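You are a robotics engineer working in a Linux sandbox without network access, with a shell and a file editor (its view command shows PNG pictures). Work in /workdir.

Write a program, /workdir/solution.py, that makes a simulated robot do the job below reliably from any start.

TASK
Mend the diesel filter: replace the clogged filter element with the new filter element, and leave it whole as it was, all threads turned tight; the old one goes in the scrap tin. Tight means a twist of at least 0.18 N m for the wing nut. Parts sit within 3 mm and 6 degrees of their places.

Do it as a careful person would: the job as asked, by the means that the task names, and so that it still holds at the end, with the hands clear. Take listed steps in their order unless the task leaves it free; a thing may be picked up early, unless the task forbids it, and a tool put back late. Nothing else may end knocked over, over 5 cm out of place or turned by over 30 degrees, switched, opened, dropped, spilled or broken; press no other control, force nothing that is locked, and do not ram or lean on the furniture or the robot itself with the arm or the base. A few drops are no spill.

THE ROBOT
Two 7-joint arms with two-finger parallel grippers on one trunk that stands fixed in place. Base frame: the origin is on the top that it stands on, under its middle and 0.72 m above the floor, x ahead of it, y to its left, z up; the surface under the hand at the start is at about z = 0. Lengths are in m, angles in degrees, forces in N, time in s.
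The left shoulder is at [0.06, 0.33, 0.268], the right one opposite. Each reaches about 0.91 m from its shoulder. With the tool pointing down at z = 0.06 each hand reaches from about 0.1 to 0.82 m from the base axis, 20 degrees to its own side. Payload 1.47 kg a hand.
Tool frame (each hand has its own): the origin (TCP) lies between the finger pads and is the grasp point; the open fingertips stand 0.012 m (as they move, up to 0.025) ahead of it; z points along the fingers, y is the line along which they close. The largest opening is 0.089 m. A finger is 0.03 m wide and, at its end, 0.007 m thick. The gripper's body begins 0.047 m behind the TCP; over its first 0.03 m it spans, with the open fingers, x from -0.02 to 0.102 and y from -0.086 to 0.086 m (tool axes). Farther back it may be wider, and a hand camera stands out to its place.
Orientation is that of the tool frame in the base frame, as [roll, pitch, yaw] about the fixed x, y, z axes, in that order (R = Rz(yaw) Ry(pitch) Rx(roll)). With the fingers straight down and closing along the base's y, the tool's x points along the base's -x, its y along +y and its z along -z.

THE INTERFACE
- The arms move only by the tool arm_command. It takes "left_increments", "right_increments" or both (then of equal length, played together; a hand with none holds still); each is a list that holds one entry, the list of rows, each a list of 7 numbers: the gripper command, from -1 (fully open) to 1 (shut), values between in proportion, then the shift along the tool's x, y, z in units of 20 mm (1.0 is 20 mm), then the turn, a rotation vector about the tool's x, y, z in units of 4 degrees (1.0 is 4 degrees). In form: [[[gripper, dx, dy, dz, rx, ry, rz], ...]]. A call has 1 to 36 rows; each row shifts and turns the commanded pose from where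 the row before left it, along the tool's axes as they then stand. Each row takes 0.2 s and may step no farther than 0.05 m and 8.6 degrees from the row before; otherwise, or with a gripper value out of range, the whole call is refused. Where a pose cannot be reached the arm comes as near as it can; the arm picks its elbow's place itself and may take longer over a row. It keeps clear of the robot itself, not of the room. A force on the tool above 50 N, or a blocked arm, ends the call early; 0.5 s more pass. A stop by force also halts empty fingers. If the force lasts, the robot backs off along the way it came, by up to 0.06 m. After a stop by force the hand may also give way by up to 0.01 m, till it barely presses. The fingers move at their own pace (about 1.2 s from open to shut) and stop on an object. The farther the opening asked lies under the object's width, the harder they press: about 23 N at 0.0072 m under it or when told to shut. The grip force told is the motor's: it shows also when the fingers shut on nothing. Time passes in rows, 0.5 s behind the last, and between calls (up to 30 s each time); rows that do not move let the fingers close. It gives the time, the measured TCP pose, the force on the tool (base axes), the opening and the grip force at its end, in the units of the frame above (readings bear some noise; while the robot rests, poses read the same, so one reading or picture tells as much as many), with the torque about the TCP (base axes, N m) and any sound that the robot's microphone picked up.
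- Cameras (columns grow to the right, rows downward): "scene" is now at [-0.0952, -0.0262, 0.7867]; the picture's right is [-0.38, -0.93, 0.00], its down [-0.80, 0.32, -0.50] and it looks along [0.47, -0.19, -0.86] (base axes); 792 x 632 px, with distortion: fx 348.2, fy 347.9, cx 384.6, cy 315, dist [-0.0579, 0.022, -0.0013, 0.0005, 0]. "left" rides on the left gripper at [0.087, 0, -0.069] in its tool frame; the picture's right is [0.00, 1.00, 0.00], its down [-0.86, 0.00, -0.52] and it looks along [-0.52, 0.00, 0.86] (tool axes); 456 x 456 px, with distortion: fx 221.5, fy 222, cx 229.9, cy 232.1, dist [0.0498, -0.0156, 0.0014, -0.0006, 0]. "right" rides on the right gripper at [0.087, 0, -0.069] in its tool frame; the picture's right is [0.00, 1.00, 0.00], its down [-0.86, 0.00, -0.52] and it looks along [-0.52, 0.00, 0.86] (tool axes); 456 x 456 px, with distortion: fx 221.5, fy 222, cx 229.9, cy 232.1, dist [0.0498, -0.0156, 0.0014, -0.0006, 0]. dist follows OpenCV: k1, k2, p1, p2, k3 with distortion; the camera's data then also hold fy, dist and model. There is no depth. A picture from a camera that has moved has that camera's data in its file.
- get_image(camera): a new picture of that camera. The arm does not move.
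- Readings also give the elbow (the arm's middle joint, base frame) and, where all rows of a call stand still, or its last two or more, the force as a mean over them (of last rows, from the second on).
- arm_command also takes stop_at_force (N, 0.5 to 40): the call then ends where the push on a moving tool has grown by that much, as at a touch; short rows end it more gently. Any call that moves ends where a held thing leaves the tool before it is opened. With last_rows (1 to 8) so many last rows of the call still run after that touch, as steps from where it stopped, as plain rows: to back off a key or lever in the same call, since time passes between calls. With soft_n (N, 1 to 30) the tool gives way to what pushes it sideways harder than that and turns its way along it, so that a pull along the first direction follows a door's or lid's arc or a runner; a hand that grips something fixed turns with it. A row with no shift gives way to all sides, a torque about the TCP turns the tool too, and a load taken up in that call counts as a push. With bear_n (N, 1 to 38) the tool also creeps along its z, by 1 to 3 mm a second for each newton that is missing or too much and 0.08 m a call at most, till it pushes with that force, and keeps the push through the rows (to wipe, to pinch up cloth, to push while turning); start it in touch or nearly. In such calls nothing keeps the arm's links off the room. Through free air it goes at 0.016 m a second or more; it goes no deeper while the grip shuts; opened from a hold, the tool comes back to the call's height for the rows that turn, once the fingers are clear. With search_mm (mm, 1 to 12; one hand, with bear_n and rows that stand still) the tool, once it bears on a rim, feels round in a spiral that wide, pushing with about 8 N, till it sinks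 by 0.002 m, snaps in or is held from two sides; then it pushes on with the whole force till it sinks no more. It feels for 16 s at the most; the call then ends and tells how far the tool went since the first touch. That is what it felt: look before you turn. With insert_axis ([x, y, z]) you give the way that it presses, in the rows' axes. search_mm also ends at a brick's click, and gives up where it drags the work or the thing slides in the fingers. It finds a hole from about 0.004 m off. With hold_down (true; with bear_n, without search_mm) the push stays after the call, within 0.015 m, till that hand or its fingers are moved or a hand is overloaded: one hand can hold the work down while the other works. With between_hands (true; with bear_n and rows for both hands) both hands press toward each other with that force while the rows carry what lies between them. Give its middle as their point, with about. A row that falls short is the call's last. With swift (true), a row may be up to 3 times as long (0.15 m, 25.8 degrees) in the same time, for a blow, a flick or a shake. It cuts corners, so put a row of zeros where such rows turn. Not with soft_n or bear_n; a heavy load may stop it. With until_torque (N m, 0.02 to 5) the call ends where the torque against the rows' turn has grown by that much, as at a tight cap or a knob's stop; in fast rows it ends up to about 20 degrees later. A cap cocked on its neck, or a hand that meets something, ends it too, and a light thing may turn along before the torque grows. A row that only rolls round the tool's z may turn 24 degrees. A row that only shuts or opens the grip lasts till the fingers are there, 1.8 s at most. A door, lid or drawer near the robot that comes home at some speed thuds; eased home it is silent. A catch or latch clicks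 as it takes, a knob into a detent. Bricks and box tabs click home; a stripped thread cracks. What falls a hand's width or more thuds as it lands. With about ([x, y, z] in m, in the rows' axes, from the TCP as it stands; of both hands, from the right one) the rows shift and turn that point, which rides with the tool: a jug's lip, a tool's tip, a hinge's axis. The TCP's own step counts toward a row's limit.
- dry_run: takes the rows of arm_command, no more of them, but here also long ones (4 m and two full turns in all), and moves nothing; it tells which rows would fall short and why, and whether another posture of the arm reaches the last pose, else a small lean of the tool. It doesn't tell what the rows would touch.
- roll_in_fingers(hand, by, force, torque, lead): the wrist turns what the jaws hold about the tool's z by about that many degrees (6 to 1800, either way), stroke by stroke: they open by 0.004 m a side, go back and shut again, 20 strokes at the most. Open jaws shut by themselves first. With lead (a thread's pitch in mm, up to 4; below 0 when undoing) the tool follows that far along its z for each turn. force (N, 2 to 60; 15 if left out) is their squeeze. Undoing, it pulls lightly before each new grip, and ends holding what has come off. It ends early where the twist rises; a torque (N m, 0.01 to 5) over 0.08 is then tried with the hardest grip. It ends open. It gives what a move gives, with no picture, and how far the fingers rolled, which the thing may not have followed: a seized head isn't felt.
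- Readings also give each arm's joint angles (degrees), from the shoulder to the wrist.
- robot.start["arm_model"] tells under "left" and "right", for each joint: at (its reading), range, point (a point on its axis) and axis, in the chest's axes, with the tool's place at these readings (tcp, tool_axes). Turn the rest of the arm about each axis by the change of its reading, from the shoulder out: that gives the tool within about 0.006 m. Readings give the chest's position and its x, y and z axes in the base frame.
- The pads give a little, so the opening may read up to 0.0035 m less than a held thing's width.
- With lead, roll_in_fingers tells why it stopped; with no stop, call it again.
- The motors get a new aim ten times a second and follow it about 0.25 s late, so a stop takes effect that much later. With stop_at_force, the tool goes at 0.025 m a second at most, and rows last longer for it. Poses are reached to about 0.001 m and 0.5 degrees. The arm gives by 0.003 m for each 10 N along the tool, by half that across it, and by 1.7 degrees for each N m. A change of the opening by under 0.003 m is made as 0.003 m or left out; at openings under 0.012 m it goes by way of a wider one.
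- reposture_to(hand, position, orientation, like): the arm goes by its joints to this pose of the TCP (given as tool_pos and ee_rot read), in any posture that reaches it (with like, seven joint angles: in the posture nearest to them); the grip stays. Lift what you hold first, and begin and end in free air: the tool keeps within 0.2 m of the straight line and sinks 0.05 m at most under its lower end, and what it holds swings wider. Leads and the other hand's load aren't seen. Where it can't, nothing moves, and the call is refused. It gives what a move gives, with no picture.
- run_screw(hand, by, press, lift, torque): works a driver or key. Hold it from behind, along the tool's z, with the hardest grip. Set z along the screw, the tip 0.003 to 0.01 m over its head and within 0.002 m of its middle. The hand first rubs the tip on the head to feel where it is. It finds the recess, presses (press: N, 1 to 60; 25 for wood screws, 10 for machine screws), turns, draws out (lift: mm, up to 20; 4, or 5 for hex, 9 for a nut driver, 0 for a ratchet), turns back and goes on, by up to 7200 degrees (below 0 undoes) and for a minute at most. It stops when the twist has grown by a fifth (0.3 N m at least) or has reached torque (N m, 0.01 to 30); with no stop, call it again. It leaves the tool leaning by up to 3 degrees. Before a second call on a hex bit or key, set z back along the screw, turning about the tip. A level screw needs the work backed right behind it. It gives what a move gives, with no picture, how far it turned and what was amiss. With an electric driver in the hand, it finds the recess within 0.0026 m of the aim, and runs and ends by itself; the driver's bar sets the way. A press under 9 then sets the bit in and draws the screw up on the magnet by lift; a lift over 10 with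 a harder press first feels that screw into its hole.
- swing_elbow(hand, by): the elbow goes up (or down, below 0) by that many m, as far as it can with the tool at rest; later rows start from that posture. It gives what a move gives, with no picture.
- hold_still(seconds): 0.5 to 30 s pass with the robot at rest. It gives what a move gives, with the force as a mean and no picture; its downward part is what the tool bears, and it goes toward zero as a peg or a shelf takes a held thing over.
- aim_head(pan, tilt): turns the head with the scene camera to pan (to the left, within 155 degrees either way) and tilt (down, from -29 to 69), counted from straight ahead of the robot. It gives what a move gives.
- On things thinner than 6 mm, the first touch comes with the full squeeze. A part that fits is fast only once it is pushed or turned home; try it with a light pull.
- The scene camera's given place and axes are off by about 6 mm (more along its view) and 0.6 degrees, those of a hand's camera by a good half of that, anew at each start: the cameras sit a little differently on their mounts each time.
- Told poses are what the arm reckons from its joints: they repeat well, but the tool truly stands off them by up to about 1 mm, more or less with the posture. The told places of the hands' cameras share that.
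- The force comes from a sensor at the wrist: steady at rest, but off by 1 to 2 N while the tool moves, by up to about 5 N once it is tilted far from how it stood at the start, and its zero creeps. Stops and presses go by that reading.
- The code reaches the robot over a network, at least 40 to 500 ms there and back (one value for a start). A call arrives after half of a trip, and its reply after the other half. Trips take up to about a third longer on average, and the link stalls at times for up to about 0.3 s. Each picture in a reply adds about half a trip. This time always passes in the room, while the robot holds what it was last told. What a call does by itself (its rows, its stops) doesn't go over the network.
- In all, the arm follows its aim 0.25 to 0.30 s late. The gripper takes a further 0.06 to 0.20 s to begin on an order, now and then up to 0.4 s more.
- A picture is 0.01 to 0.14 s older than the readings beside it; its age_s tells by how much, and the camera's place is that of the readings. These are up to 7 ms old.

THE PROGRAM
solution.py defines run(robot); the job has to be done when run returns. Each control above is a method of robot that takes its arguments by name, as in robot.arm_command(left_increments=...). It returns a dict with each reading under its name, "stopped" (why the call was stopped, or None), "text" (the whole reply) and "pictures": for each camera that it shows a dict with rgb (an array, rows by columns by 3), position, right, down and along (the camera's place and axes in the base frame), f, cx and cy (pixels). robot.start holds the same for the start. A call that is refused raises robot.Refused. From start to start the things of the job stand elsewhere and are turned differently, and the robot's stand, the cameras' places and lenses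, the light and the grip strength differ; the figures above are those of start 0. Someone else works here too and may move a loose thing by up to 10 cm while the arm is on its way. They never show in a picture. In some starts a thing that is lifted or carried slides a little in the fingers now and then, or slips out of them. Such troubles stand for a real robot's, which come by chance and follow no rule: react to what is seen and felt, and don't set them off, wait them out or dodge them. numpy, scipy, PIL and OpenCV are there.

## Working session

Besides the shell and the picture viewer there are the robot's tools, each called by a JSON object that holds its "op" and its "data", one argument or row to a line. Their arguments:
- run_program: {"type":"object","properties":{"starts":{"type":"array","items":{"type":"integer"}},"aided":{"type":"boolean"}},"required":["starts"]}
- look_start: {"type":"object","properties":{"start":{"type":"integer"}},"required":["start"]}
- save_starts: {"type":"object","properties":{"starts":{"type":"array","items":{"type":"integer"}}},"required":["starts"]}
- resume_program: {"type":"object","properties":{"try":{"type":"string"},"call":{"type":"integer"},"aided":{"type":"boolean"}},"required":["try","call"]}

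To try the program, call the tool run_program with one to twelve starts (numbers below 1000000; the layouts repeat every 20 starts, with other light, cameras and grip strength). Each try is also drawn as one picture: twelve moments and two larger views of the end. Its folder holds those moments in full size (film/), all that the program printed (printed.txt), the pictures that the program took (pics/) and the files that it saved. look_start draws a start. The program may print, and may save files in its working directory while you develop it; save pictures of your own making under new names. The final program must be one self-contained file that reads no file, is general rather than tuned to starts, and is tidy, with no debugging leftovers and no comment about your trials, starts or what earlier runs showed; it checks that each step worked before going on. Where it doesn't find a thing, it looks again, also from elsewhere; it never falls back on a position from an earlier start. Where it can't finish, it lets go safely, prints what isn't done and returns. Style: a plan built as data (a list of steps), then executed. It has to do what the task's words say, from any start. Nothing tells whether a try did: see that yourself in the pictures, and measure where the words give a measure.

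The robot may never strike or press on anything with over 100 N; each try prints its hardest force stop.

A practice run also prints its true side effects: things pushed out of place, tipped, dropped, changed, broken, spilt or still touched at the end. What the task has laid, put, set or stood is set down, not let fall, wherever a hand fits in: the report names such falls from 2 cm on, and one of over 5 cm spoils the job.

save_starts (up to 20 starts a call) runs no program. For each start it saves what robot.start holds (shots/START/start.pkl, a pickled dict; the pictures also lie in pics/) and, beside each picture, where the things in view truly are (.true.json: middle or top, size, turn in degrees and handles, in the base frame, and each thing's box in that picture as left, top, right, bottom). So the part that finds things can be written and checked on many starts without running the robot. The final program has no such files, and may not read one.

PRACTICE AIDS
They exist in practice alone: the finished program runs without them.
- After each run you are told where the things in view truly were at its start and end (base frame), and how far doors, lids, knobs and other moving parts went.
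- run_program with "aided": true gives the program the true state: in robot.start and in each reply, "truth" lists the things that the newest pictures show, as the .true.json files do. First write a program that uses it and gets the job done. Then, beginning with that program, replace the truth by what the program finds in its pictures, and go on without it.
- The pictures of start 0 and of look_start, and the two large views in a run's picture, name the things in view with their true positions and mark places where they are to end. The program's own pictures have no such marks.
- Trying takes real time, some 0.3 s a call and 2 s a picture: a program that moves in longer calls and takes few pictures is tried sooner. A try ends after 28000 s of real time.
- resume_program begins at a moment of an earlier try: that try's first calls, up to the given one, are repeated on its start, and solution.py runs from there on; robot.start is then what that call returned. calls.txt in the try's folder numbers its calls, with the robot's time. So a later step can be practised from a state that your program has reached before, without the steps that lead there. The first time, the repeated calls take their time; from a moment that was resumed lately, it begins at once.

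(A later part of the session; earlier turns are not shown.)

```bash
cd /workdir && cat src/30_motion.py
```

```text
# ---------------------------------------------------------------- motion

FULLY_OPEN = 0.0887
SHOULDER = (0.06, -0.33)                            # the right one
PLAY = np.diag([0.0004] * 3 + [0.004] * 3) ** 2     # the variance with which an arm rests off its aim


class Trouble(Exception):
    """Something did not go as it should."""


class Shortfall(Trouble):
    """An arm did not get where it was sent."""


class Stance(NamedTuple):
    """A pose of the tool and an opening of its jaws.

    At yaw 0 the tool points down and closes along y, with its camera on the robot's side.
    Lean tips it about the line along which it closes, so that the camera rises.
    """
    position: np.ndarray
    yaw: float
    lean: float = 0.0
    opening: float = FULLY_OPEN
    roll: float = 0.0

    @property
    def pose(self):
        return Pose(self.position, turn('ZXY', [self.yaw, self.roll, 180 + self.lean]))

    def but(self, **changes):
        return self._replace(**changes)

    def posed(self, pose):
        """The stance with that pose, and with its yaw wound like this one's."""
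        yaw, roll, pitch = Rotation.from_matrix(pose.axes).as_euler('ZXY', degrees=True)
        return Stance(pose.origin, self.yaw + wrapped(yaw - self.yaw), wrapped(pitch - 180), self.opening, roll)

    def gap(self, pose):
        """How far the stance is from the pose; a degree counts as a millimetre."""
        step = pose.inverse() @ self.pose
        return length(step.origin) + np.degrees(Rotation.from_matrix(step.axes).magnitude()) * MM

    def shifted(self, step):
        return self.but(position=self.position + step)

    def at_height(self, z):
        return self.but(position=at(self.position, z))

    def toward(self, goal, step=0.03, swing=8.0):
        """The stances on the straight way to the goal, at most step (m) and swing (degrees) apart."""
        first, last = (np.array([*s.position, s.yaw, s.lean, s.roll]) for s in (self, goal))
        count = int(np.ceil(max(length((last - first)[:3]) / step, length((last - first)[3:]) / swing, 1) - 1e-6))
        return [Stance(row[:3].round(4), row[3], row[4], goal.opening, row[5]) for row in np.linspace(first, last, count + 1)[1:]]

    def through(self, goals, step=0.03, swing=8.0):
        return [stance for start, goal in zip([self, *goals], goals) for stance in start.toward(goal, step, swing)]


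@lru_cache(maxsize=None)
def hand_hull(millimetres):
    """Points on the fingers, the gripper, its camera and the wrist, in the tool's frame, at that opening."""
    gap, tip, parts = millimetres * MM / 2, fingertip(millimetres * MM), []
    for back in np.arange(0, tip + 0.047, 0.006):
        outer = min(gap + np.interp(back, *FINGER.T), 0.086)
        parts.append(lattice(np.linspace(-0.015, 0.015, 5), [-outer, -gap, gap, outer], [tip - back]))
    parts.append(lattice([-0.023, 0, 0.023], np.linspace(-0.088, 0.088, 13), [-0.045, -0.061, -0.077]))
    parts.append(lattice(np.linspace(0.04, 0.105, 5), np.linspace(-0.06, 0.06, 9), [-0.045, -0.077]))
    parts.append(lattice([-0.044, 0.05, 0.105], np.linspace(-0.06, 0.06, 7), [-0.078, -0.105, -0.135, -0.16]))
    parts.append(lattice([-0.05, 0, 0.05], [-0.05, 0, 0.05], np.linspace(-0.32, -0.185, 6)))
    return np.vstack(parts)


def outline(stance):
    """The hand's hull in that stance, in the base frame."""
    return stance.pose.outward(hand_hull(round(stance.opening / MM)))


class Hand:
    """One arm with its gripper and its camera.

    The arm adds each step to its aim, which it doesn't tell; so the aim is kept count of here.
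    """

    def __init__(self, robot, side):
        self.robot, self.side, self.reading, self.mount = robot, side, robot.start, Mount()
        self.reset(Stance(np.zeros(3), 0).posed(self.pose))

    def read(self, name):
        return np.array(self.reading[f'{self.side}_{name}'], float)

    @property
    def pose(self):
        return Pose(self.read('tool_pos'), turn('xyz', self.read('ee_rot')))

    @property
    def opening(self):
        return float(self.read('width'))

    def miss(self, stance):
        return stance.gap(self.pose)

    def reset(self, aim):
        """Begins the count anew from a guess at the aim."""
        self.aim, self.anchor, self.doubt = aim, aim.position, 3 * PLAY

    def reckon(self):
        """Trues the aim by the reading, as a Kalman filter does; for use in free air."""
        pose, aim, lever = self.pose, self.aim.pose, np.eye(6)
        lever[:3, 3:] = np.cross(np.eye(3), aim.origin - self.anchor).T
        doubt = lever @ self.doubt @ lever.T + 0.05 * PLAY
        gain = doubt @ np.linalg.inv(doubt + PLAY)
        error = np.r_[pose.origin - aim.origin, Rotation.from_matrix(pose.axes @ aim.axes.T).as_rotvec()]
        self.aim, self.anchor, self.doubt = self.aim.posed(aim.nudged(gain @ error)), aim.origin, doubt - gain @ doubt

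    def rows(self, path):
        rows = []
        for before, after in zip([self.aim, *path], path):
            step = before.pose.inverse() @ after.pose
            spin = Rotation.from_matrix(step.axes).as_rotvec(degrees=True)
            rows.append([max(1 - 2 * after.opening / FULLY_OPEN, -1), *step.origin / 0.02, *spin / 4])
        return {f'{self.side}_increments': [np.round(rows, 6).tolist()]}

    def follow(self, path, **guard):
        """Goes through the stances; False if the guard (stop_at_force on an upright way, until_torque) ended that."""
        for first in range(0, len(path), 36):
            start, leg = self.aim, path[first:first + 36]
            self.reading = self.robot.arm_command(**self.rows(leg), **guard)
            self.aim, stopped, text = leg[-1], self.reading['stopped'], self.reading['text']
            if "on the row's line" in text:
                self.aim = min(leg, key=self.miss).at_height(self.pose.origin[2])
                self.doubt = self.doubt + PLAY * [0.3, 0.3, 3, 0, 0, 0]
                return False
            if stopped or 'out of reach' in text or self.miss(self.aim) > 8 * MM:
                self.reset(min([start, *leg], key=self.miss).posed(self.pose).but(opening=leg[-1].opening))
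                if 'grew' in text:
                    return False
                if 'left the tool' in text:
                    raise Trouble('the part has slipped out of the hand')
                raise Shortfall(f'the {self.side} arm did not get there: {stopped or "out of reach"}')
        return True

    def move(self, goal, step=0.03, swing=8.0, **guard):
        return self.follow(self.aim.toward(goal, step, swing), **guard)

    def set_jaws(self, opening):
        self.move(self.aim.but(opening=opening))

    def feel_down(self, z, step, force):
        """Sinks toward the height z till the force tells of a touch; gives how far above z that was."""
        self.move(self.aim.at_height(z), step, stop_at_force=force)
        return self.aim.position[2] - z

    def rest(self, seconds=0.5):
        self.reading = self.robot.hold_still(seconds=seconds)

    def reaches(self, goals):
        """Whether the arm can go through these stances from where it is."""
        try:
            return 'fall short' not in self.robot.dry_run(**self.rows(self.aim.through(goals, 0.2, 45)))['text']
        except self.robot.Refused:
            return False

    @property
    def cramp(self):
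        """How far the upper arm has rolled; the arm lets it drift, till its joints come to their ends."""
        return abs(self.read('joint angles')[2])

    def reposture(self, goal):
        """Goes to the stance by the joints, into the usual posture with the elbow up."""
        bearing = heading(goal.position[:2] - SHOULDER)
        joints = [bearing, 20, 0, 100, 0, 70, float(np.clip(bearing - 180 - goal.yaw, -165, 165))]
        orientation = Rotation.from_matrix(goal.pose.axes).as_euler('xyz', degrees=True)
        self.reading = self.robot.reposture_to(hand=self.side, position=goal.position.tolist(),
                                               orientation=orientation.tolist(), like=joints)
        self.reset(goal.but(opening=self.aim.opening).posed(self.pose))

    def look(self):
        picture = self.robot.get_image(camera=self.side)['pictures'][self.side]
        return View(picture, self.mount, self.pose, self.opening)
```

```bash
cd /workdir && cat src/40_bench.py
```

```text
# ---------------------------------------------------------------- the things and the room between them

def ways_up(step, most):
    """Attitudes of a round thing, about so many degrees apart, up to the given tilt."""
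    found = []
    for tilt in np.arange(0, most + 1, step):
        span = 180 if tilt == most else 360
        yaws = np.linspace(0, span, max(1, round(span * np.sin(np.radians(tilt)) / step)), endpoint=False)
        found += [turn('ZY', [yaw, tilt]) for yaw in yaws]
    return found


NUT_TILTS = [(x, 0) for x in range(-150, 181, 30)] + [(0, y) for y in (-55, -28, 28, 55)]


@dataclass(frozen=True)
class Kind:
    """How a thing looks and how it is handled; heights count from its foot."""
    title: str
    shape: Shape
    materials: tuple
    attitudes: list            # the ways in which it may lie
    seat: float = 0.0          # how far over the foot of the filter body it sits
    hold: float = 0.0          # the height of the grasp point when it is taken upright
    mouth: float = 0.0         # the height at which its hole begins to fit the stud closely
    rights: float = 20.0       # the tilt from which it rocks upright by itself
    period: float = 30.0       # the turn about its axis from one way to grip it to the next
    either_end: bool = False   # whether it is the same upside down

    @property
    def round(self):
        return self.period < 90


def element(title, materials):
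    return Kind(title, ELEMENT, materials, ways_up(18, 90), 0.020, 0.075, either_end=True)


KINDS = {
    'nut': Kind('wing nut', NUT, ('steel',), [turn('ZXY', [yaw, *tilt]) for yaw in range(0, 180, 20) for tilt in NUT_TILTS],
                0.130, 0.038, rights=30, period=180),
    'washer': Kind('copper washer', WASHER, ('copper',), ways_up(22.5, 90), 0.125, 0.0257, rights=60, either_end=True),
    'cover': Kind('filter cover', COVER, ('paint',), ways_up(22.5, 180), 0.0555, 0.084, 0.050, rights=25),
    'plate': Kind('pressure plate', PLATE, ('brass',), ways_up(22.5, 180), 0.090, 0.029, rights=70),
    'old': element('clogged filter element', ('soot',)),
    'new': element('new filter element', ('paper', 'steel')),
    'tin': Kind('scrap tin', TIN, ('steel',), [turn('z', yaw) for yaw in range(0, 180, 12)], period=180),
    'body': Kind('filter body', BODY, ('steel',), [turn('z', yaw) for yaw in range(0, 180, 5)], period=180),
}

TIN_RIMS = np.array([(53.4, 0, 35), (0, 48.4, 35), (-53.4, 0, 35), (0, -48.4, 35)]) * MM    # the middle of each side

UPRIGHT = 8                 # a thing tilted less than this stands
ON_ITS_SIDE = 97            # the tilt at which a thing that was upside down is laid on the way to standing
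YAW_RANGE = (-265, 30)      # what the right wrist turns through
EASY_REACH = 0.63           # how far from the shoulder the hand still has some play
GRAZE = 3 * MM              # heights are known so much better than places
AMPLE = 12 * MM             # more room than this is no better


def windings(first, period):
    """The yaws within the wrist's range that lie a multiple of the period from the first."""
    low, high = YAW_RANGE
    return np.arange(low + (first - low) % period, high + 1e-6, period)


def between_jaws(thing, pose):
    """The opening at which the fingers of a tool at that pose meet the thing, and how far off centre that is."""
    x, y, z = pose.inward(thing.points).T
    y = y[(np.abs(x) < 0.015) & (np.abs(y) < FULLY_OPEN / 2) & (z < 0.0242)]
    return (float(np.ptp(y)), (y.min() + y.max()) / 2) if len(y) else (0.0, 0.0)


def bites(thing, pose):
    """Where jaws with the axes of that pose would hold the thing between two facing spots, well within their pads.

    Gives the drawbacks, the grasp points, and the openings with which to come down to them.
    """
    x, y, z = pose.inward(thing.points).T
    across, tips = lattice(np.linspace(-0.56, 0.56, 5) * thing.shape.reach, np.linspace(z.min(), z.max(), 16) + 3 * MM).T
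    inset = np.minimum(0.015 - np.abs(x - across[:, None]), tips[:, None] - z)
    faces, depths, lows, highs = [], [], [], []
    for side in (1, -1):
        face = np.where(inset > -MM, side * y, -1).max(1)
        contact = (inset > 2.5 * MM) & (side * y > face[:, None] - 0.6 * MM)
        faces.append(side * face)
        depths.append(np.max(inset - 4 * np.abs(face[:, None] - side * y), 1))
        lows.append([np.where(contact, along, 1).min(1) for along in (x, z)])
        highs.append([np.where(contact, along, -1).max(1) for along in (x, z)])
    low, high, width, middle = np.max(lows, 0).T, np.min(highs, 0).T, faces[0] - faces[1], np.mean(faces, 0)
    skew = length(np.maximum(low - high, 0))
    spot = np.clip(np.c_[across, tips - 0.014], np.minimum(low, high), np.maximum(low, high))
    positions = pose.outward(np.c_[across, middle, tips - [fingertip(w) for w in width]])
    lowest = pose.outward(np.c_[across, middle, tips])[:, 2] - 0.015 * abs(pose.axes[2, 0])
    passed = np.where(thing.points[:, 2] > lowest[:, None] - MM, np.abs(y - middle[:, None]), 0).max(1)
    openings = np.minimum(np.ceil(2 * passed / 0.004) * 0.004 + 0.01, FULLY_OPEN)
    sound = (skew < 0.3 * width) & (width > 3 * MM) & (passed < 0.0415) & (tips - z.min() < 0.062) & (tips - spot[:, 1] < 0.03)
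    sound &= (lowest > thing.points[:, 2].min()) & (np.min(depths, 0) > 2 * MM)
    shallow = np.maximum(6 * MM - np.min(depths, 0), 0)
    costs = (0.2 * length(spot - np.c_[across, tips - 0.016]) + 0.06 * length(spot) + skew + 4 * shallow) / MM
    return costs[sound], positions[sound], openings[sound]


def approaches(thing, leans):
    """Stances at the thing's middle, from all sides and with these leans, each with what its jaws could bite."""
    axes = thing.pose.axes
    for yaw, lean in product(windings(heading(axes[:, 2 if abs(axes[2, 2]) < 0.99 else 0]), 15), leans):
        stance = Stance(thing.middle, yaw, lean)
        costs, positions, openings = bites(thing, stance.pose)
        yield stance, costs + (lean / 25) ** 2, positions, openings


def footprint(load, lean):
    """The point under the middle of a load, from the grasp point at yaw 0 and that lean, and its radius round it."""
    points = Stance(np.zeros(3), 0, lean).pose.outward(load.points)
    foot = at((points.min(0) + points.max(0)) / 2, points[:, 2].min())
    return foot, length((points - foot)[:, :2]).max()


class Bench:
    """What is known of the things on the bench, and where that leaves room for the hand."""

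    def __init__(self):
        self.board, self.things = None, {}

    def others(self, *names):
        return [thing for name, thing in self.things.items() if name not in names]

    def seat(self, name):
        """The part as it sits in the whole filter."""
        return Thing(KINDS[name].shape, self.things['body'].pose @ Pose(KINDS[name].seat * UP))

    @property
    def stud_top(self):
        return self.things['body'].pose.outward(BODY.height * UP)

    def on_stud(self, thing):
        return length((thing.pose.origin - self.stud_top)[:2]) < 6 * MM and thing.pose.tilt < 2 * UPRIGHT

    def threaded(self, name):
        """Whether the part is known to be on the stud."""
        return name in self.things and self.on_stud(self.things[name])

    def note(self, name, thing):
        """Notes where a thing is; what is on the stud goes along with the filter body."""
        if name == 'body':
            motion = thing.pose @ self.things[name].pose.inverse()
            self.things.update({part: old.carried(motion) for part, old in self.things.items() if self.on_stud(old)})
        self.things[name] = thing

    def stands(self, name):
        """Whether the thing stands upright on the board or beside it."""
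        thing = self.things[name]
        inside = 'tin' in self.things and self.in_tin(thing)
        return thing.pose.tilt < UPRIGHT and thing.pose.origin[2] < BOARD.height + 2 * MM and not inside

    def levelled(self, name, thing):
        """A nearly upright thing, made quite so and set on the floor that it is near."""
        floors = np.array([0, BOARD.height, BOARD.height + 0.012, self.seat(name).pose.origin[2]])
        z = thing.middle[2] - thing.shape.middle[2]
        floor = floors[np.argmin(np.abs(floors - z))]
        return upright(thing.shape, thing.middle, floor if abs(floor - z) < 2.5 * MM else z, heading(thing.pose.axes[:, 0]))

    def in_tin(self, thing):
        return bool(np.all(np.abs(self.things['tin'].pose.inward(thing.middle)) < [0.04, 0.035, 0.05]))

    @staticmethod
    def room(clouds, things, ample=AMPLE):
        """For each cloud of points, its least distance from the things."""
        points = clouds.reshape(-1, 3)
        gaps = np.full(len(points), ample)
        for thing in things:
            near = np.flatnonzero(length(points - thing.middle) < thing.shape.reach + ample)
            gaps[near] = np.minimum(gaps[near], thing.distance(points[near]))
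        return gaps.reshape(clouds.shape[:-1]).min(-1)

    def oddness(self, thing, others):
        """1 if the thing would be sunk into something, and a little if it would hover over the board."""
        solids, core = [self.board, *others], thing.pose.outward(thing.shape.skin - 1.5 * MM * thing.shape.normals)
        sunk = np.mean(np.minimum(self.room(core[:, None], solids), core[:, 2] + MM) < 0) > 0.12
        hovers = self.board.distance(at(thing.middle, 0.007)) < 0 and self.room(thing.points, solids) > 4 * MM
        return max(float(sunk), 0.2 * hovers)

    def grounded(self, thing):
        """The thing let down on the board or the bench, if it seems to hover just over it."""
        gap = min(self.room(thing.points, [self.board]), thing.points[:, 2].min())
        return thing.carried(Pose(-gap * UP)) if 0 < gap < GRAZE else thing

    def drawback(self, stance, positions, things):
        """What speaks against the stance at each of the positions, in mm of room; infinite where the hand doesn't fit.

        Nothing is known of what stands round the board, so the hand had better be high where it is far out.
        """
        clouds = outline(stance.but(position=GRAZE * UP)) + positions[:, None]
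        room, lowest = self.room(clouds, things), clouds[:, clouds[0, :, 2] < clouds[0, :, 2].min() + 0.02]
        ground = np.minimum(self.room(lowest, [self.board]), lowest[..., 2].min(-1))
        beyond = self.board.distance(clouds[:, ::7] * [1, 1, 0] + 0.007 * UP)
        exposed = np.mean((beyond > 0) * np.maximum(0.06 + beyond - clouds[:, ::7, 2], 0), -1)
        return np.where((room > 1.5 * MM) & (ground > GRAZE), (0.3 * exposed - room) / MM, np.inf)

    def plain_grips(self, name, thing):
        """The ways to take the part from above where it stands as that thing, each with its drawback."""
        kind = KINDS[name]
        position = thing.pose.outward(kind.hold * UP)
        yaws = windings(heading(thing.pose.axes[:, 0]) if not kind.round else 0, kind.period)
        width = between_jaws(thing, Stance(position, yaws[0]).pose)[0]
        if self.on_stud(thing):
            return [(0, Stance(position, yaws[yaws < 10].max(), 0, width + 0.016))]
        grips = [(penalty + 0.005 * abs(yaw), Stance(position, yaw, 0, width + slack))
                 for yaw in yaws for slack, penalty in ((0.016, 0), (0.008, 5))]
        return [(penalty + self.drawback(grip, position[None], self.others(name))[0], grip) for penalty, grip in grips]

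    def roomy(self, name, options):
        """Those of the options (a drawback, a grip on the part, and more) that have room, about the best first."""
        options, others = sorted(options, key=lambda option: option[0]), self.others(name)
        for first in range(0, len(options), 150):
            yield from best_first([(cost + self.drawback(grip, grip.position[None], others)[0], grip, *more)
                                   for cost, grip, *more in options[first:first + 150]])

    def pinches(self, name):
        """The ways to take a part from straight above however it lies, the best first."""
        return self.roomy(name, [(cost, stance.but(position=position, opening=opening))
                                 for stance, *found in approaches(self.things[name], [0]) for cost, position, opening in zip(*found)])

    def turnings(self, name):
        """The ways to bring a part nearer to standing, the best first: a grip, and the lean at which to let go."""
        kind, thing, options = KINDS[name], self.things[name], []
        leans = np.arange(-50, 76, 5)
        ups = np.array([Stance(UP, 0, lean).pose.axes[2] for lean in leans]).T
        for stance, costs, positions, openings in approaches(thing, range(-40, 61, 10)):
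            load = thing.carried(stance.pose.inverse())
            cosines = load.pose.axes[:, 2] @ ups
            tilts = np.degrees(np.arccos(np.clip(np.abs(cosines) if kind.either_end else cosines, -1, 1)))
            gains = np.where(tilts <= kind.rights, 0.5 * tilts, 60 + 0.3 * np.abs(tilts - ON_ITS_SIDE)) + (leans / 25) ** 2
            clear = np.min(hand_hull(0) @ ups, 0) - np.min(load.points @ ups, 0) + stance.pose.inward(positions) @ ups
            totals = np.where(clear > 0, costs[:, None] + gains, np.inf)
            options += [(total.min(), stance.but(position=position, opening=opening), leans[total.argmin()])
                        for total, position, opening in zip(totals, positions, openings) if np.isfinite(total.min())]
        return self.roomy(name, options)

    def landings(self, load, stance, spots, drawbacks, yaws, things):
        """Stances with that lean and opening that stand the load (in the tool's frame) on one of the spots."""
        foot, sample, found = footprint(load, stance.lean)[0], load.points[::1 + len(load.points) // 150], []
        for yaw in yaws if len(spots) else ():
            positions = spots - turn('z', yaw) @ foot
            turned = stance.but(position=GRAZE * UP, yaw=yaw)
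            costs = drawbacks + self.drawback(turned, positions, things) + 0.005 * abs(yaw - stance.yaw)
            costs[self.room(turned.pose.outward(sample) + positions[:, None], things) < 2 * MM] = np.inf
            for _ in range(3):
                best = np.argmin(costs)
                found.append((costs[best], stance.but(position=positions[best], yaw=yaw)))
                costs[length(spots - spots[best]) < 0.06] = np.inf
        return found

    def free_spots(self, radius, things):
        """The spots of the board that may have room for something of that radius, and their drawbacks."""
        spots = board_spots(self.board, 0.75 * radius + 2 * MM, 0.012)
        free = self.room(spots[:, None] + np.outer(np.arange(0.001, 0.07, 0.006), UP), things, radius + 0.03) - radius
        inset = np.min(BOARD.hull.max(0)[:2] - np.abs(self.board.pose.inward(spots)[:, :2]), -1) - radius
        stretch = np.maximum(length(spots[:, :2] - SHOULDER) - EASY_REACH, 0)
        drawbacks = 20 * length((spots - self.stud_top)[:, :2]) + 0.4 * (stretch - free - np.minimum(inset, 0.015)) / MM
        return spots[free > -0.3 * radius], (drawbacks - np.minimum(np.minimum(free, inset), 0) / MM)[free > -0.3 * radius]

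    def on_board(self, name, load, stance):
        """The ways to stand the part on a free spot of the board, the best first; one spot is kept for the cover."""
        def handy(goal):
            landed = load.carried(goal.pose)
            standing = upright(load.shape, landed.middle, BOARD.height, heading(landed.pose.axes[:, 0]))
            return any(cost < -3 for cost, _ in self.plain_grips(name, standing))

        things, booked = self.others(name), []
        if 'tin' in self.things:
            things.append(Thing(ELEMENT, self.things['tin'].pose))
        if name != 'cover' and self.threaded('cover'):
            spots, drawbacks = self.free_spots(COVER.radius, things)
            booked = [Thing(COVER, Pose(spot)) for spot in spots[np.argsort(drawbacks)[:1]]]
        spots, drawbacks = self.free_spots(footprint(load, stance.lean)[1], things + booked)
        goals = best_first(self.landings(load, stance, spots, drawbacks, windings(0, 45), things))
        return chain(filter(handy, goals), goals)

    def into_tin(self, name, load, stance):
        """The ways to stand the part in the middle of the tin, the best first."""
        tin = self.things['tin'].pose
        spot = tin.outward(3 * MM * UP) + footprint(load, stance.lean)[1] * np.sin(np.radians(tin.tilt)) * UP
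        return best_first(self.landings(load, stance, spot[None], 0, windings(heading(tin.axes[:, 0]), 45), self.others(name)))

    def tin_grips(self):
        """For a tin that hangs over the board's edge: grips on its wall, and the shift that draws it onto the board."""
        tin, others, halves = self.things['tin'], self.others('tin'), BOARD.hull.max(0) - 0.012
        middle = self.board.pose.inward(tin.middle)
        shift = at(self.board.pose.axes @ (np.clip(middle, -halves, halves) - middle), 0)
        if tin.pose.tilt < 5 or not 5 * MM < length(shift) < 0.042 or self.room(tin.points + shift, others) < 3 * MM:
            return [], shift
        rim = max(tin.pose.outward(TIN_RIMS), key=lambda point: point[2])
        grips = [Stance(rim + 0.01 * UP, yaw, 0, 0.026) for yaw in windings(heading(rim - tin.middle) + 90, 180)]
        return best_first([(self.drawback(grip, grip.position + [0 * shift, shift], others).max(), grip) for grip in grips]), shift

    def drags(self, name):
        """The ways to draw a low part to a free spot with a corner of the shut fingers, the best first.

        Each is the stance that touches its top, and the shift.
        """
        thing, others, options = self.things[name], self.others(name), []
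        tops = thing.points[thing.points[:, 2] > thing.points[:, 2].max() - MM]
        spots, drawbacks = self.free_spots(thing.shape.radius + 0.015, others)
        ways = np.linspace(0, 1, 5)[:, None] * ((spots - thing.middle) * [1, 1, 0])[:, None]
        handy = [(cost, way) for cost, way in zip(drawbacks, ways) if 0.025 < length(way[-1]) < 0.06
                 and self.room(thing.points + way[1:, None] + 2 * MM * UP, [self.board, *others]).min() > 0]
        for cost, way in sorted(handy, key=lambda option: option[0])[:8] if np.ptp(thing.points[:, 2]) < 0.04 else ():
            spot = 0.7 * tops[np.argmax(tops @ way[-1])] + 0.3 * tops.mean(0)
            for yaw, lean in product(windings(0, 30), (-25, -15, 20, 35)):
                stance = Stance(np.zeros(3), yaw, lean, 0)
                touch = spot - stance.pose.outward(np.array([-0.015 * np.sign(lean), 0, fingertip(0)]))
                options.append((0.3 * cost + self.drawback(stance, touch + way, others).max(), stance.but(position=touch), way[-1]))
        return best_first(options)


def best_first(options):
    """The options that have a finite drawback, without it, in its order."""
    return [option[1:] if len(option) > 2 else option[1]
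            for option in sorted(options, key=lambda option: option[0]) if np.isfinite(option[0])]
```

```bash
cd /workdir && sed -n 1,330p src/50_job.py
```

```text
# ---------------------------------------------------------------- the job

STACK = ('old', 'plate', 'cover', 'washer', 'nut')      # as the filter is found, from the bottom up
TALLEST = BOARD.height + BODY.height + NUT.height       # nothing on the board can stand higher
PITCH = 1.5 * MM
ALOFT = 0.35                                            # at this height the hand may swing about
TIGHT = 0.25                                            # N m; the filter body itself turns at not much more

# Slacks: the doubt in a pose, in m along and radians about the base axes.
LEVEL = np.array([0.004, 0.004, 0.0001, 0.001, 0.001, 0.15])
ROUGH = np.array([0.02, 0.02, 0.0004, 0.001, 0.001, 0.1])
HELD = np.array([0.001, 0.0005, 0.0001, 0.002, 0.002, 0.02])
SLID = np.array([0.003, 0.0005, 0.003, 0.005, 0.05, 0.02])
SEATED = np.array([0.0002, 0.0002, 0.004, 0.03, 0.03, 0.02])

# Shares of a thing's edges that have to show: where it is expected, and where it is sought.
CONFIRMED, FOUND = 0.37, 0.425

# Where the hand looks from: x, y, z and yaw. First in the base frame, then from the board's middle.
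LOOKOUTS = ((0.38, 0.05, 0.38, 0), (0.33, -0.05, 0.38, -90), (0.27, 0.05, 0.38, -180), (0.5, -0.2, 0.38, 0), (0.4, 0.2, 0.38, -30))
STATIONS = ((0.2, 0, 0.38, 0), (0.02, 0, 0.38, 0), (0, -0.125, 0.38, -90), (-0.06, 0, 0.38, -180))
FAR_STATIONS = ((0.1, 0.15, 0.36, -230), (-0.1, -0.2, 0.36, -150), (0.1, -0.3, 0.36, -60), (0.2, 0.12, 0.36, 20))
# The views round the filter: yaw, lean, height, and how far back from the stud.
ROUND = ((-180, 0, 0.3, 0), (-180, 0, 0.2, 0), (-90, 0, 0.2, 0), (0, 0, 0.3, 0), (0, -25, 0.215, 0.03), (0, 0, 0.2, 0))
SIDES = ((-0.03, 0.07, 0), (0.06, 0, 0), (-0.03, -0.07, 0))      # the views round any other place
OUT_OF_THE_WAY = Stance(np.array([0.25, 0.52, 0.42]), 0)

# The heights at which a loose thing may rest: on the bench, and, counted from its seat, on the filter.
LOW_FLOORS, PERCHES = (0, 0.005, 0.01, 0.015, 0.021, 0.027), np.arange(-0.021, 0.05, 0.007)

# Where a hole is sought (mm) if it isn't found at the first try; a held part is less sure along x.
FEELING = np.array([(0, 0), (1.1, 0), (-1.1, 0), (0, 1), (0, -1), (2.2, 0), (-2.2, 0), (1.1, 1), (-1.1, -1)]) * MM


class Job:
    """The steps of the plan, and the skills that they are made of. The right hand does the work."""

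    def __init__(self, robot):
        self.robot, self.hand, self.left, self.bench = robot, Hand(robot, 'right'), Hand(robot, 'left'), Bench()
        self.held = self.load = None    # the name of the part in the hand, and that part in the tool's frame
        self.width = 0.0                # the opening at which the jaws last closed on a part
        self.tare = 0.0                 # the upward force that the empty hand reads
        self.lost = {}                  # for a thing that has to be sought, where it was last
        self.failures = []              # the grips that have failed since the last one that held
        self.views = self.stock = None  # the latest survey, while it holds; an early one and what was known then

    # -------- getting about

    def route(self, start, goal, load=None):
        """Up, across and down: the corners of a way that passes over everything."""
        top = max([0 if load else TALLEST] + [thing.points[:, 2].max() for thing in self.bench.others()])
        points = np.vstack([hand_hull(0), load.points]) if load else hand_hull(0)
        level = top + 0.015 - min(np.min(points @ start.but(lean=lean).pose.axes[2])
                                  for lean in np.linspace(start.lean, goal.lean, 5))
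        return [start.at_height(max(level, start.position[2])), goal.at_height(max(level, goal.position[2])), goal]

    def glide(self, goal):
        """Goes straight to the stance through free air; if the arm falls short, it comes back."""
        hand, start = self.hand, self.hand.aim
        if goal.gap(start.pose) > MM or abs(goal.yaw - start.yaw) > 1 or goal.opening != start.opening:
            try:
                hand.move(goal, step=0.025 if self.load else 0.04)
            except Shortfall:
                hand.move(start)
                raise
            hand.reckon()
            self.check_load()

    def travel(self, goal):
        """Goes to the stance over everything, and on the way mends the arm's posture if need be."""
        hand = self.hand
        up, across, goal = self.route(hand.aim, goal.but(opening=0) if self.load else goal, self.load)
        self.glide(up)
        self.glide(across)
        aloft = across.at_height(max(across.position[2], ALOFT))
        if hand.cramp > 60 and hand.reaches([aloft]):
            self.glide(aloft)
            with suppress(self.robot.Refused):
                hand.reposture(aloft)
        self.glide(goal)

    def reachable(self, goals, start=None, load=None):
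        """The first of the goals that the arm can get to, by way of the start if there is one."""
        lead = self.route(self.hand.aim, start) if start else []
        return next((goal for goal in islice(goals, 16) if self.hand.reaches(lead + self.route(start or self.hand.aim, goal, load))), None)

    def go_home(self):
        """Goes up over the board, and into the usual posture if the arm has lost it."""
        hand, home = self.hand, Stance(at(self.bench.board.middle, ALOFT), -90, opening=0 if self.load else FULLY_OPEN)
        with suppress(Trouble):
            hand.move(hand.aim.at_height(max(hand.aim.position[2], ALOFT)))
        with suppress(Trouble):
            if hand.reaches([home]):
                self.glide(home)
        if hand.cramp > 30 or hand.miss(home) > 8 * MM:
            hand.reposture(home)

    # -------- looking

    def look_from(self, stance):
        self.travel(stance)
        return self.hand.look()

    def survey(self, stations):
        """Views of the bench from those stations that the arm reaches."""
        stances = [Stance(at(self.bench.board.middle, 0) + place, yaw) for *place, yaw in stations]
        return [self.look_from(stance) for stance in stances if self.reachable([stance])]

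    def find_filter(self):
        """Finds the filter by its painted cover, and the board under it."""
        self.left.move(OUT_OF_THE_WAY, step=0.04)
        bench, steel, lid = self.bench, KINDS['body'].materials, BOARD.height + KINDS['cover'].seat
        for *place, yaw in LOOKOUTS:
            views = [self.look_from(Stance(np.array(place), yaw))]
            for lead in leads(COVER, ('paint',), views, [], at(place, lid + 0.04))[0][:6]:
                covers = scan(COVER, ('paint',), views, patch(lead, 0.04, 0.003), [np.eye(3)], [lid], 2)
                cover = settle(covers, ('paint',), views, [], LEVEL, 0)
                bodies = scan(BODY, steel, views, patch(cover.thing.middle, 0.006, 0.003), KINDS['body'].attitudes, [BOARD.height], 2)
                body = settle(bodies, steel, views, [cover.thing], LEVEL, 0)
                if min(cover.edges, body.edges) > 0.45:
                    boards = [Thing(BOARD, body.thing.pose @ Pose((side * 0.075, 0, -BOARD.height))) for side in (1, -1)]
                    bench.board = settle(boards, ('wood',), views, [body.thing, cover.thing], ROUGH, 0).thing
                    bench.things = {'body': body.thing}
                    bench.things.update({name: bench.seat(name) for name in STACK})
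                    return
        raise Trouble('the filter is not to be seen')

    def recalibrate(self, views, names):
        """Fits the camera's mount, the board and these parts of the filter to the views; gives the parts."""
        bench = self.bench
        *parts, board = calibrate(self.hand.mount, views, [*map(bench.things.get, names), bench.board],
                                  [ROUGH] * len(names) + [ROUGH + [0, 0, 0.003, 0, 0, 0]])
        bench.board = upright(BOARD, board.middle, 0, heading(board.pose.axes[:, 0]))
        bench.note('body', bench.levelled('body', parts[0]))
        for view in (*self.views, *views):
            view.refresh()
        return parts

    def measure(self):
        """Surveys the bench and goes round the filter, to learn just where it stands and how the camera sits."""
        bench = self.bench
        self.views = self.survey(STATIONS)
        balance(self.hand.mount, self.views, bench.board, bench.others())
        self.recalibrate(self.views, ('body', 'cover'))
        close = [self.look_from(Stance(at(bench.stud_top, z) + turn('z', yaw)[:, 0] * back, yaw, lean)) for yaw, lean, z, back in ROUND]
        self.recalibrate(close, ('body', 'cover'))
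        z = bench.seat('nut').pose.origin[2]
        bench.things['nut'], = scan(NUT, ('steel',), close, patch(bench.stud_top, 0.002, 0.001), KINDS['body'].attitudes, [z], 1)
        body, cover, nut = self.recalibrate(close, ('body', 'cover', 'nut'))
        if judge(body, ('steel',), close, [cover]).edges < 0.4:
            raise Trouble('the pictures of the filter do not agree')
        bench.things['nut'] = upright(NUT, bench.stud_top, z, heading(nut.pose.axes[:, 0]))

    def take_stock(self):
        """Keeps a survey of the bench, against which a part that gets lost will stand out."""
        self.views = self.views or self.survey(STATIONS)
        self.stock = self.views, dict(self.bench.things)

    def in_the_way(self, name, views):
        """All that may hide the thing in these views."""
        return self.bench.others(name) + [self.load.carried(view.tool) for view in views if self.load]

    def sighted(self, name, view, slack=LEVEL):
        """Whether the view shows the thing about where it is thought to be; notes just where."""
        kind, thing, others = KINDS[name], self.bench.things[name], self.in_the_way(name, [view])
        if kind.round and thing.pose.tilt < UPRIGHT:
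            slack = slack * [1, 1, 1, 1, 1, 0.001]
        sighting = settle([thing], kind.materials, [view], others, slack, rounds=int(name != 'body'))
        if sighting.trust > CONFIRMED:
            self.bench.note(name, sighting.thing)
        return sighting.trust > CONFIRMED

    def forget(self, name, shift=0):
        """Notes that the thing has to be sought anew, first at that shift from where it was."""
        self.lost[name] = self.bench.things.pop(name).middle + shift

    def confirm(self, name, view, slack=LEVEL):
        if not self.sighted(name, view, slack):
            if name != 'body':
                self.forget(name)
            else:
                self.inspect(name, self.bench.stud_top, [BOARD.height], 0.12)
            raise Trouble(f'the {KINDS[name].title} is not where it was')

    def look_round(self, place, z):
        """Views of a place from three sides and as nearly above it as the arm gets; none if it is too far out."""
        hand, away = self.hand, heading(self.bench.stud_top - place)
        inward = unit(at(self.bench.board.middle - place, 0))
        yaws = sorted(windings(0, 45), key=lambda yaw: abs(wrapped(yaw - away)) + 0.1 * abs(yaw - hand.aim.yaw))
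        for back, yaw in product((0, 0.06, 0.12), yaws):
            stances = [Stance(at(place, z) + back * inward + turn('z', yaw) @ side, yaw) for side in SIDES]
            way = [corner for leg in zip([hand.aim, *stances], stances) for corner in self.route(*leg, self.load)]
            if back * inward @ turn('z', yaw)[:, 0] < 0.03 and hand.reaches(way):
                return [self.look_from(stance) for stance in stances]
        return []

    def inspect(self, name, place, floors=LOW_FLOORS, half=0.03):
        """Takes a close look at a place; True if the thing is there, in whatever way it lies."""
        bench, kind = self.bench, KINDS[name]
        far_out = np.clip(bench.board.distance(at(place, 0.007)) - 0.1, 0, 0.11)
        hang = self.load.points[:, 2].max() if self.load else 0
        views = self.look_round(place, 0.2 + max(0.4 * max(floors), half - 0.03, far_out, hang))
        if not views:
            return False
        others = self.in_the_way(name, views)
        starts = scan(kind.shape, kind.materials, views, patch(place, half, 0.0025), kind.attitudes, floors)
        if kind.seat and length((place - bench.stud_top)[:2]) < half:
            ways = [np.eye(3)] if kind.round else KINDS['body'].attitudes
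            heights = bench.seat(name).pose.origin[2] + np.arange(0, 0.009, 0.002)
            starts += scan(kind.shape, kind.materials, views, patch(bench.stud_top, MM, MM), ways, heights, 1)
        sighting = settle(starts, kind.materials, views, others, oddness=bench.oddness)
        if sighting.trust - sighting.luck < FOUND or sighting.extent < 200 or sighting.oddness == 1:
            return False
        thing = sighting.thing
        if kind.either_end and thing.pose.tilt > 90:
            thing = centred(kind.shape, thing.middle, thing.pose.axes @ turn('x', 180))
        if thing.pose.tilt < (UPRIGHT if name != 'tin' else 3):
            thing = adjust([bench.levelled(name, thing)], [LEVEL], views, others)[0]
        bench.note(name, bench.grounded(thing))
        return True

    def places(self, name, views, earlier):
        """Where the views suggest that the thing may be, the likeliest first, with the floors to try there."""
        bench, kind = self.bench, KINDS[name]
        if name == 'tin':
            tins = scan(TIN, kind.materials, views, patch(bench.board.middle, 0.22, 0.005), kind.attitudes, (0, 0.008, 0.015), 3)
            return [(tin.middle, LOW_FLOORS) for tin in tins]
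        around, found = at(bench.board.middle, 0.008 + 0.45 * kind.shape.height), []
        if earlier:
            now, then = ([thing for key, thing in known.items() if key not in ('body', 'tin')] for known in (bench.things, earlier[1]))
            points, heats = leads(kind.shape, kind.materials, views, now, around, (earlier[0], then))
            found = [(point, LOW_FLOORS) for point in points[heats > 0.12][:3]]
            perches = bench.seat(name).pose.origin[2] + PERCHES
            found.insert(int(np.sum(heats[:1] > 0.25)), (bench.stud_top, perches[perches < bench.stud_top[2] + 0.003], 0.04))
        points = leads(kind.shape, kind.materials[:1], views, bench.others(), around)[0]
        return found + [(point, LOW_FLOORS) for point in points[:3] if all(length(point - other) > 0.03 for other, *_ in found)]

    def locate(self, name):
        """Seeks the thing all over the bench, unless its place is known."""
        if name in self.bench.things or name in self.lost and self.inspect(name, self.lost.pop(name)):
            return
        self.views = self.views or self.survey(STATIONS)
        comparable = self.stock and self.views is not self.stock[0] and len(self.views) == len(self.stock[0])
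        if not any(self.inspect(name, *place) for place in self.places(name, self.views, self.stock if comparable else None)):
            if not any(self.inspect(name, *place) for place in self.places(name, self.survey(FAR_STATIONS), None)):
                raise Trouble(f'the {KINDS[name].title} is not to be found')

    # -------- taking and putting

    def holds(self):
        """Whether the jaws are still on what they closed on; they get time to close again if they have given."""
        if abs(self.hand.opening - self.width) > 2 * MM or self.hand.read('finger_force') < 12:
            self.hand.rest(1.5)
        return abs(self.hand.opening - self.width) < 2.8 * MM

    def check_load(self):
        if self.load and not self.holds():
            raise Trouble(f'the {KINDS[self.held].title} has slipped out of the hand')

    def has_failed(self, grip):
        return any(grip.gap(failure.pose) < 0.025 for failure in self.failures)

    def plain_grip(self, name):
        """The best way to take the part upright from above, if there is one."""
        thing = self.bench.things[name]
        if thing.pose.tilt < UPRIGHT or self.bench.on_stud(thing):
            return self.reachable(sorted(best_first(self.bench.plain_grips(name, thing)), key=self.has_failed))

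    def grasp(self, name, grip):
        """Closes the jaws on the part, after a look from just above it and another from between the fingers."""
        hand, bench = self.hand, self.bench
        planned, on_stud = bench.things[name], bench.threaded(name)
        top = max(planned.points[:, 2].max(), on_stud * bench.stud_top[2])
        view = self.look_from(grip.shifted((top + 0.012 - outline(grip)[:, 2].min()) * UP))
        if on_stud:
            self.confirm('body', view)
        self.confirm(name, view)
        seen = bench.things[name]
        motion = seen.pose @ planned.pose.inverse()
        position = bench.stud_top if on_stud else motion.outward(grip.position)
        grip = grip.but(position=at(position, grip.position[2]), yaw=grip.yaw + heading(motion.axes[:, 0]))
        self.failures.append(grip)
        hand.move(grip.at_height(hand.aim.position[2]))
        short = hand.feel_down(grip.position[2], 0.004, 5)
        if short > 0.2 * MM:
            hand.move(hand.aim.shifted(MM * UP))
        if short > 3 * MM or not on_stud and not (self.sighted(name, hand.look()) and apart(bench.things[name], seen) < 5 * MM):
            self.forget(name)
            raise Trouble(f'the fingers did not get round the {KINDS[name].title}')
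        bench.things[name], self.tare, self.views = seen, hand.read('force')[2], None
        hand.set_jaws(0)
        self.width = hand.opening
        if not 0.66 * self.width < between_jaws(seen, grip.pose)[0] < 2 * self.width + 1.5 * MM:
            self.forget(name)
            raise Trouble(f'the jaws did not close on the {KINDS[name].title}')

    def lift(self, name):
        """Lifts the part that the jaws have closed on, till it is clear of the stud or of the ground."""
        hand, on_stud = self.hand, self.bench.threaded(name)
        if on_stud and name == 'nut':
            self.unscrew()
        thing = self.bench.things.pop(name)
        load = thing.carried(hand.aim.pose.inverse())
        self.held, self.load = name, load.nudged([0, -between_jaws(load, Pose())[1], 0, 0, 0, 0])
        start, rise = hand.aim, 0.015 + on_stud * (self.bench.stud_top - thing.pose.origin)[2]
        if not hand.move(start.shifted(rise * UP), 0.005, stop_at_force=8):
            hand.feel_down(start.position[2], 0.005, 5)
            self.held = self.load = None
            raise Trouble(f'the {KINDS[name].title} is stuck')
        self.check_load()
        self.failures.clear()

    def let_go(self, thing):
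        """Opens the jaws a little and draws them up off the load, which then stands as that thing."""
        hand = self.hand
        self.check_load()
        self.bench.things[self.held], self.held, self.load = thing, None, None
        hand.set_jaws(min(self.width + 0.012, FULLY_OPEN))
        hand.move(hand.aim.shifted((thing.points[:, 2].max() + 0.012 - outline(hand.aim)[:, 2].min()) * UP), 0.015)

    def set_down(self, goal):
        """Sets the load down by touch."""
        self.travel(goal.shifted(0.02 * UP))
        for _ in range(2):
            above = self.hand.feel_down(goal.position[2] - 0.012, 0.0025, 2.5) - 0.012
            if above < 4 * MM:
                break
        if above > 0.014:
```

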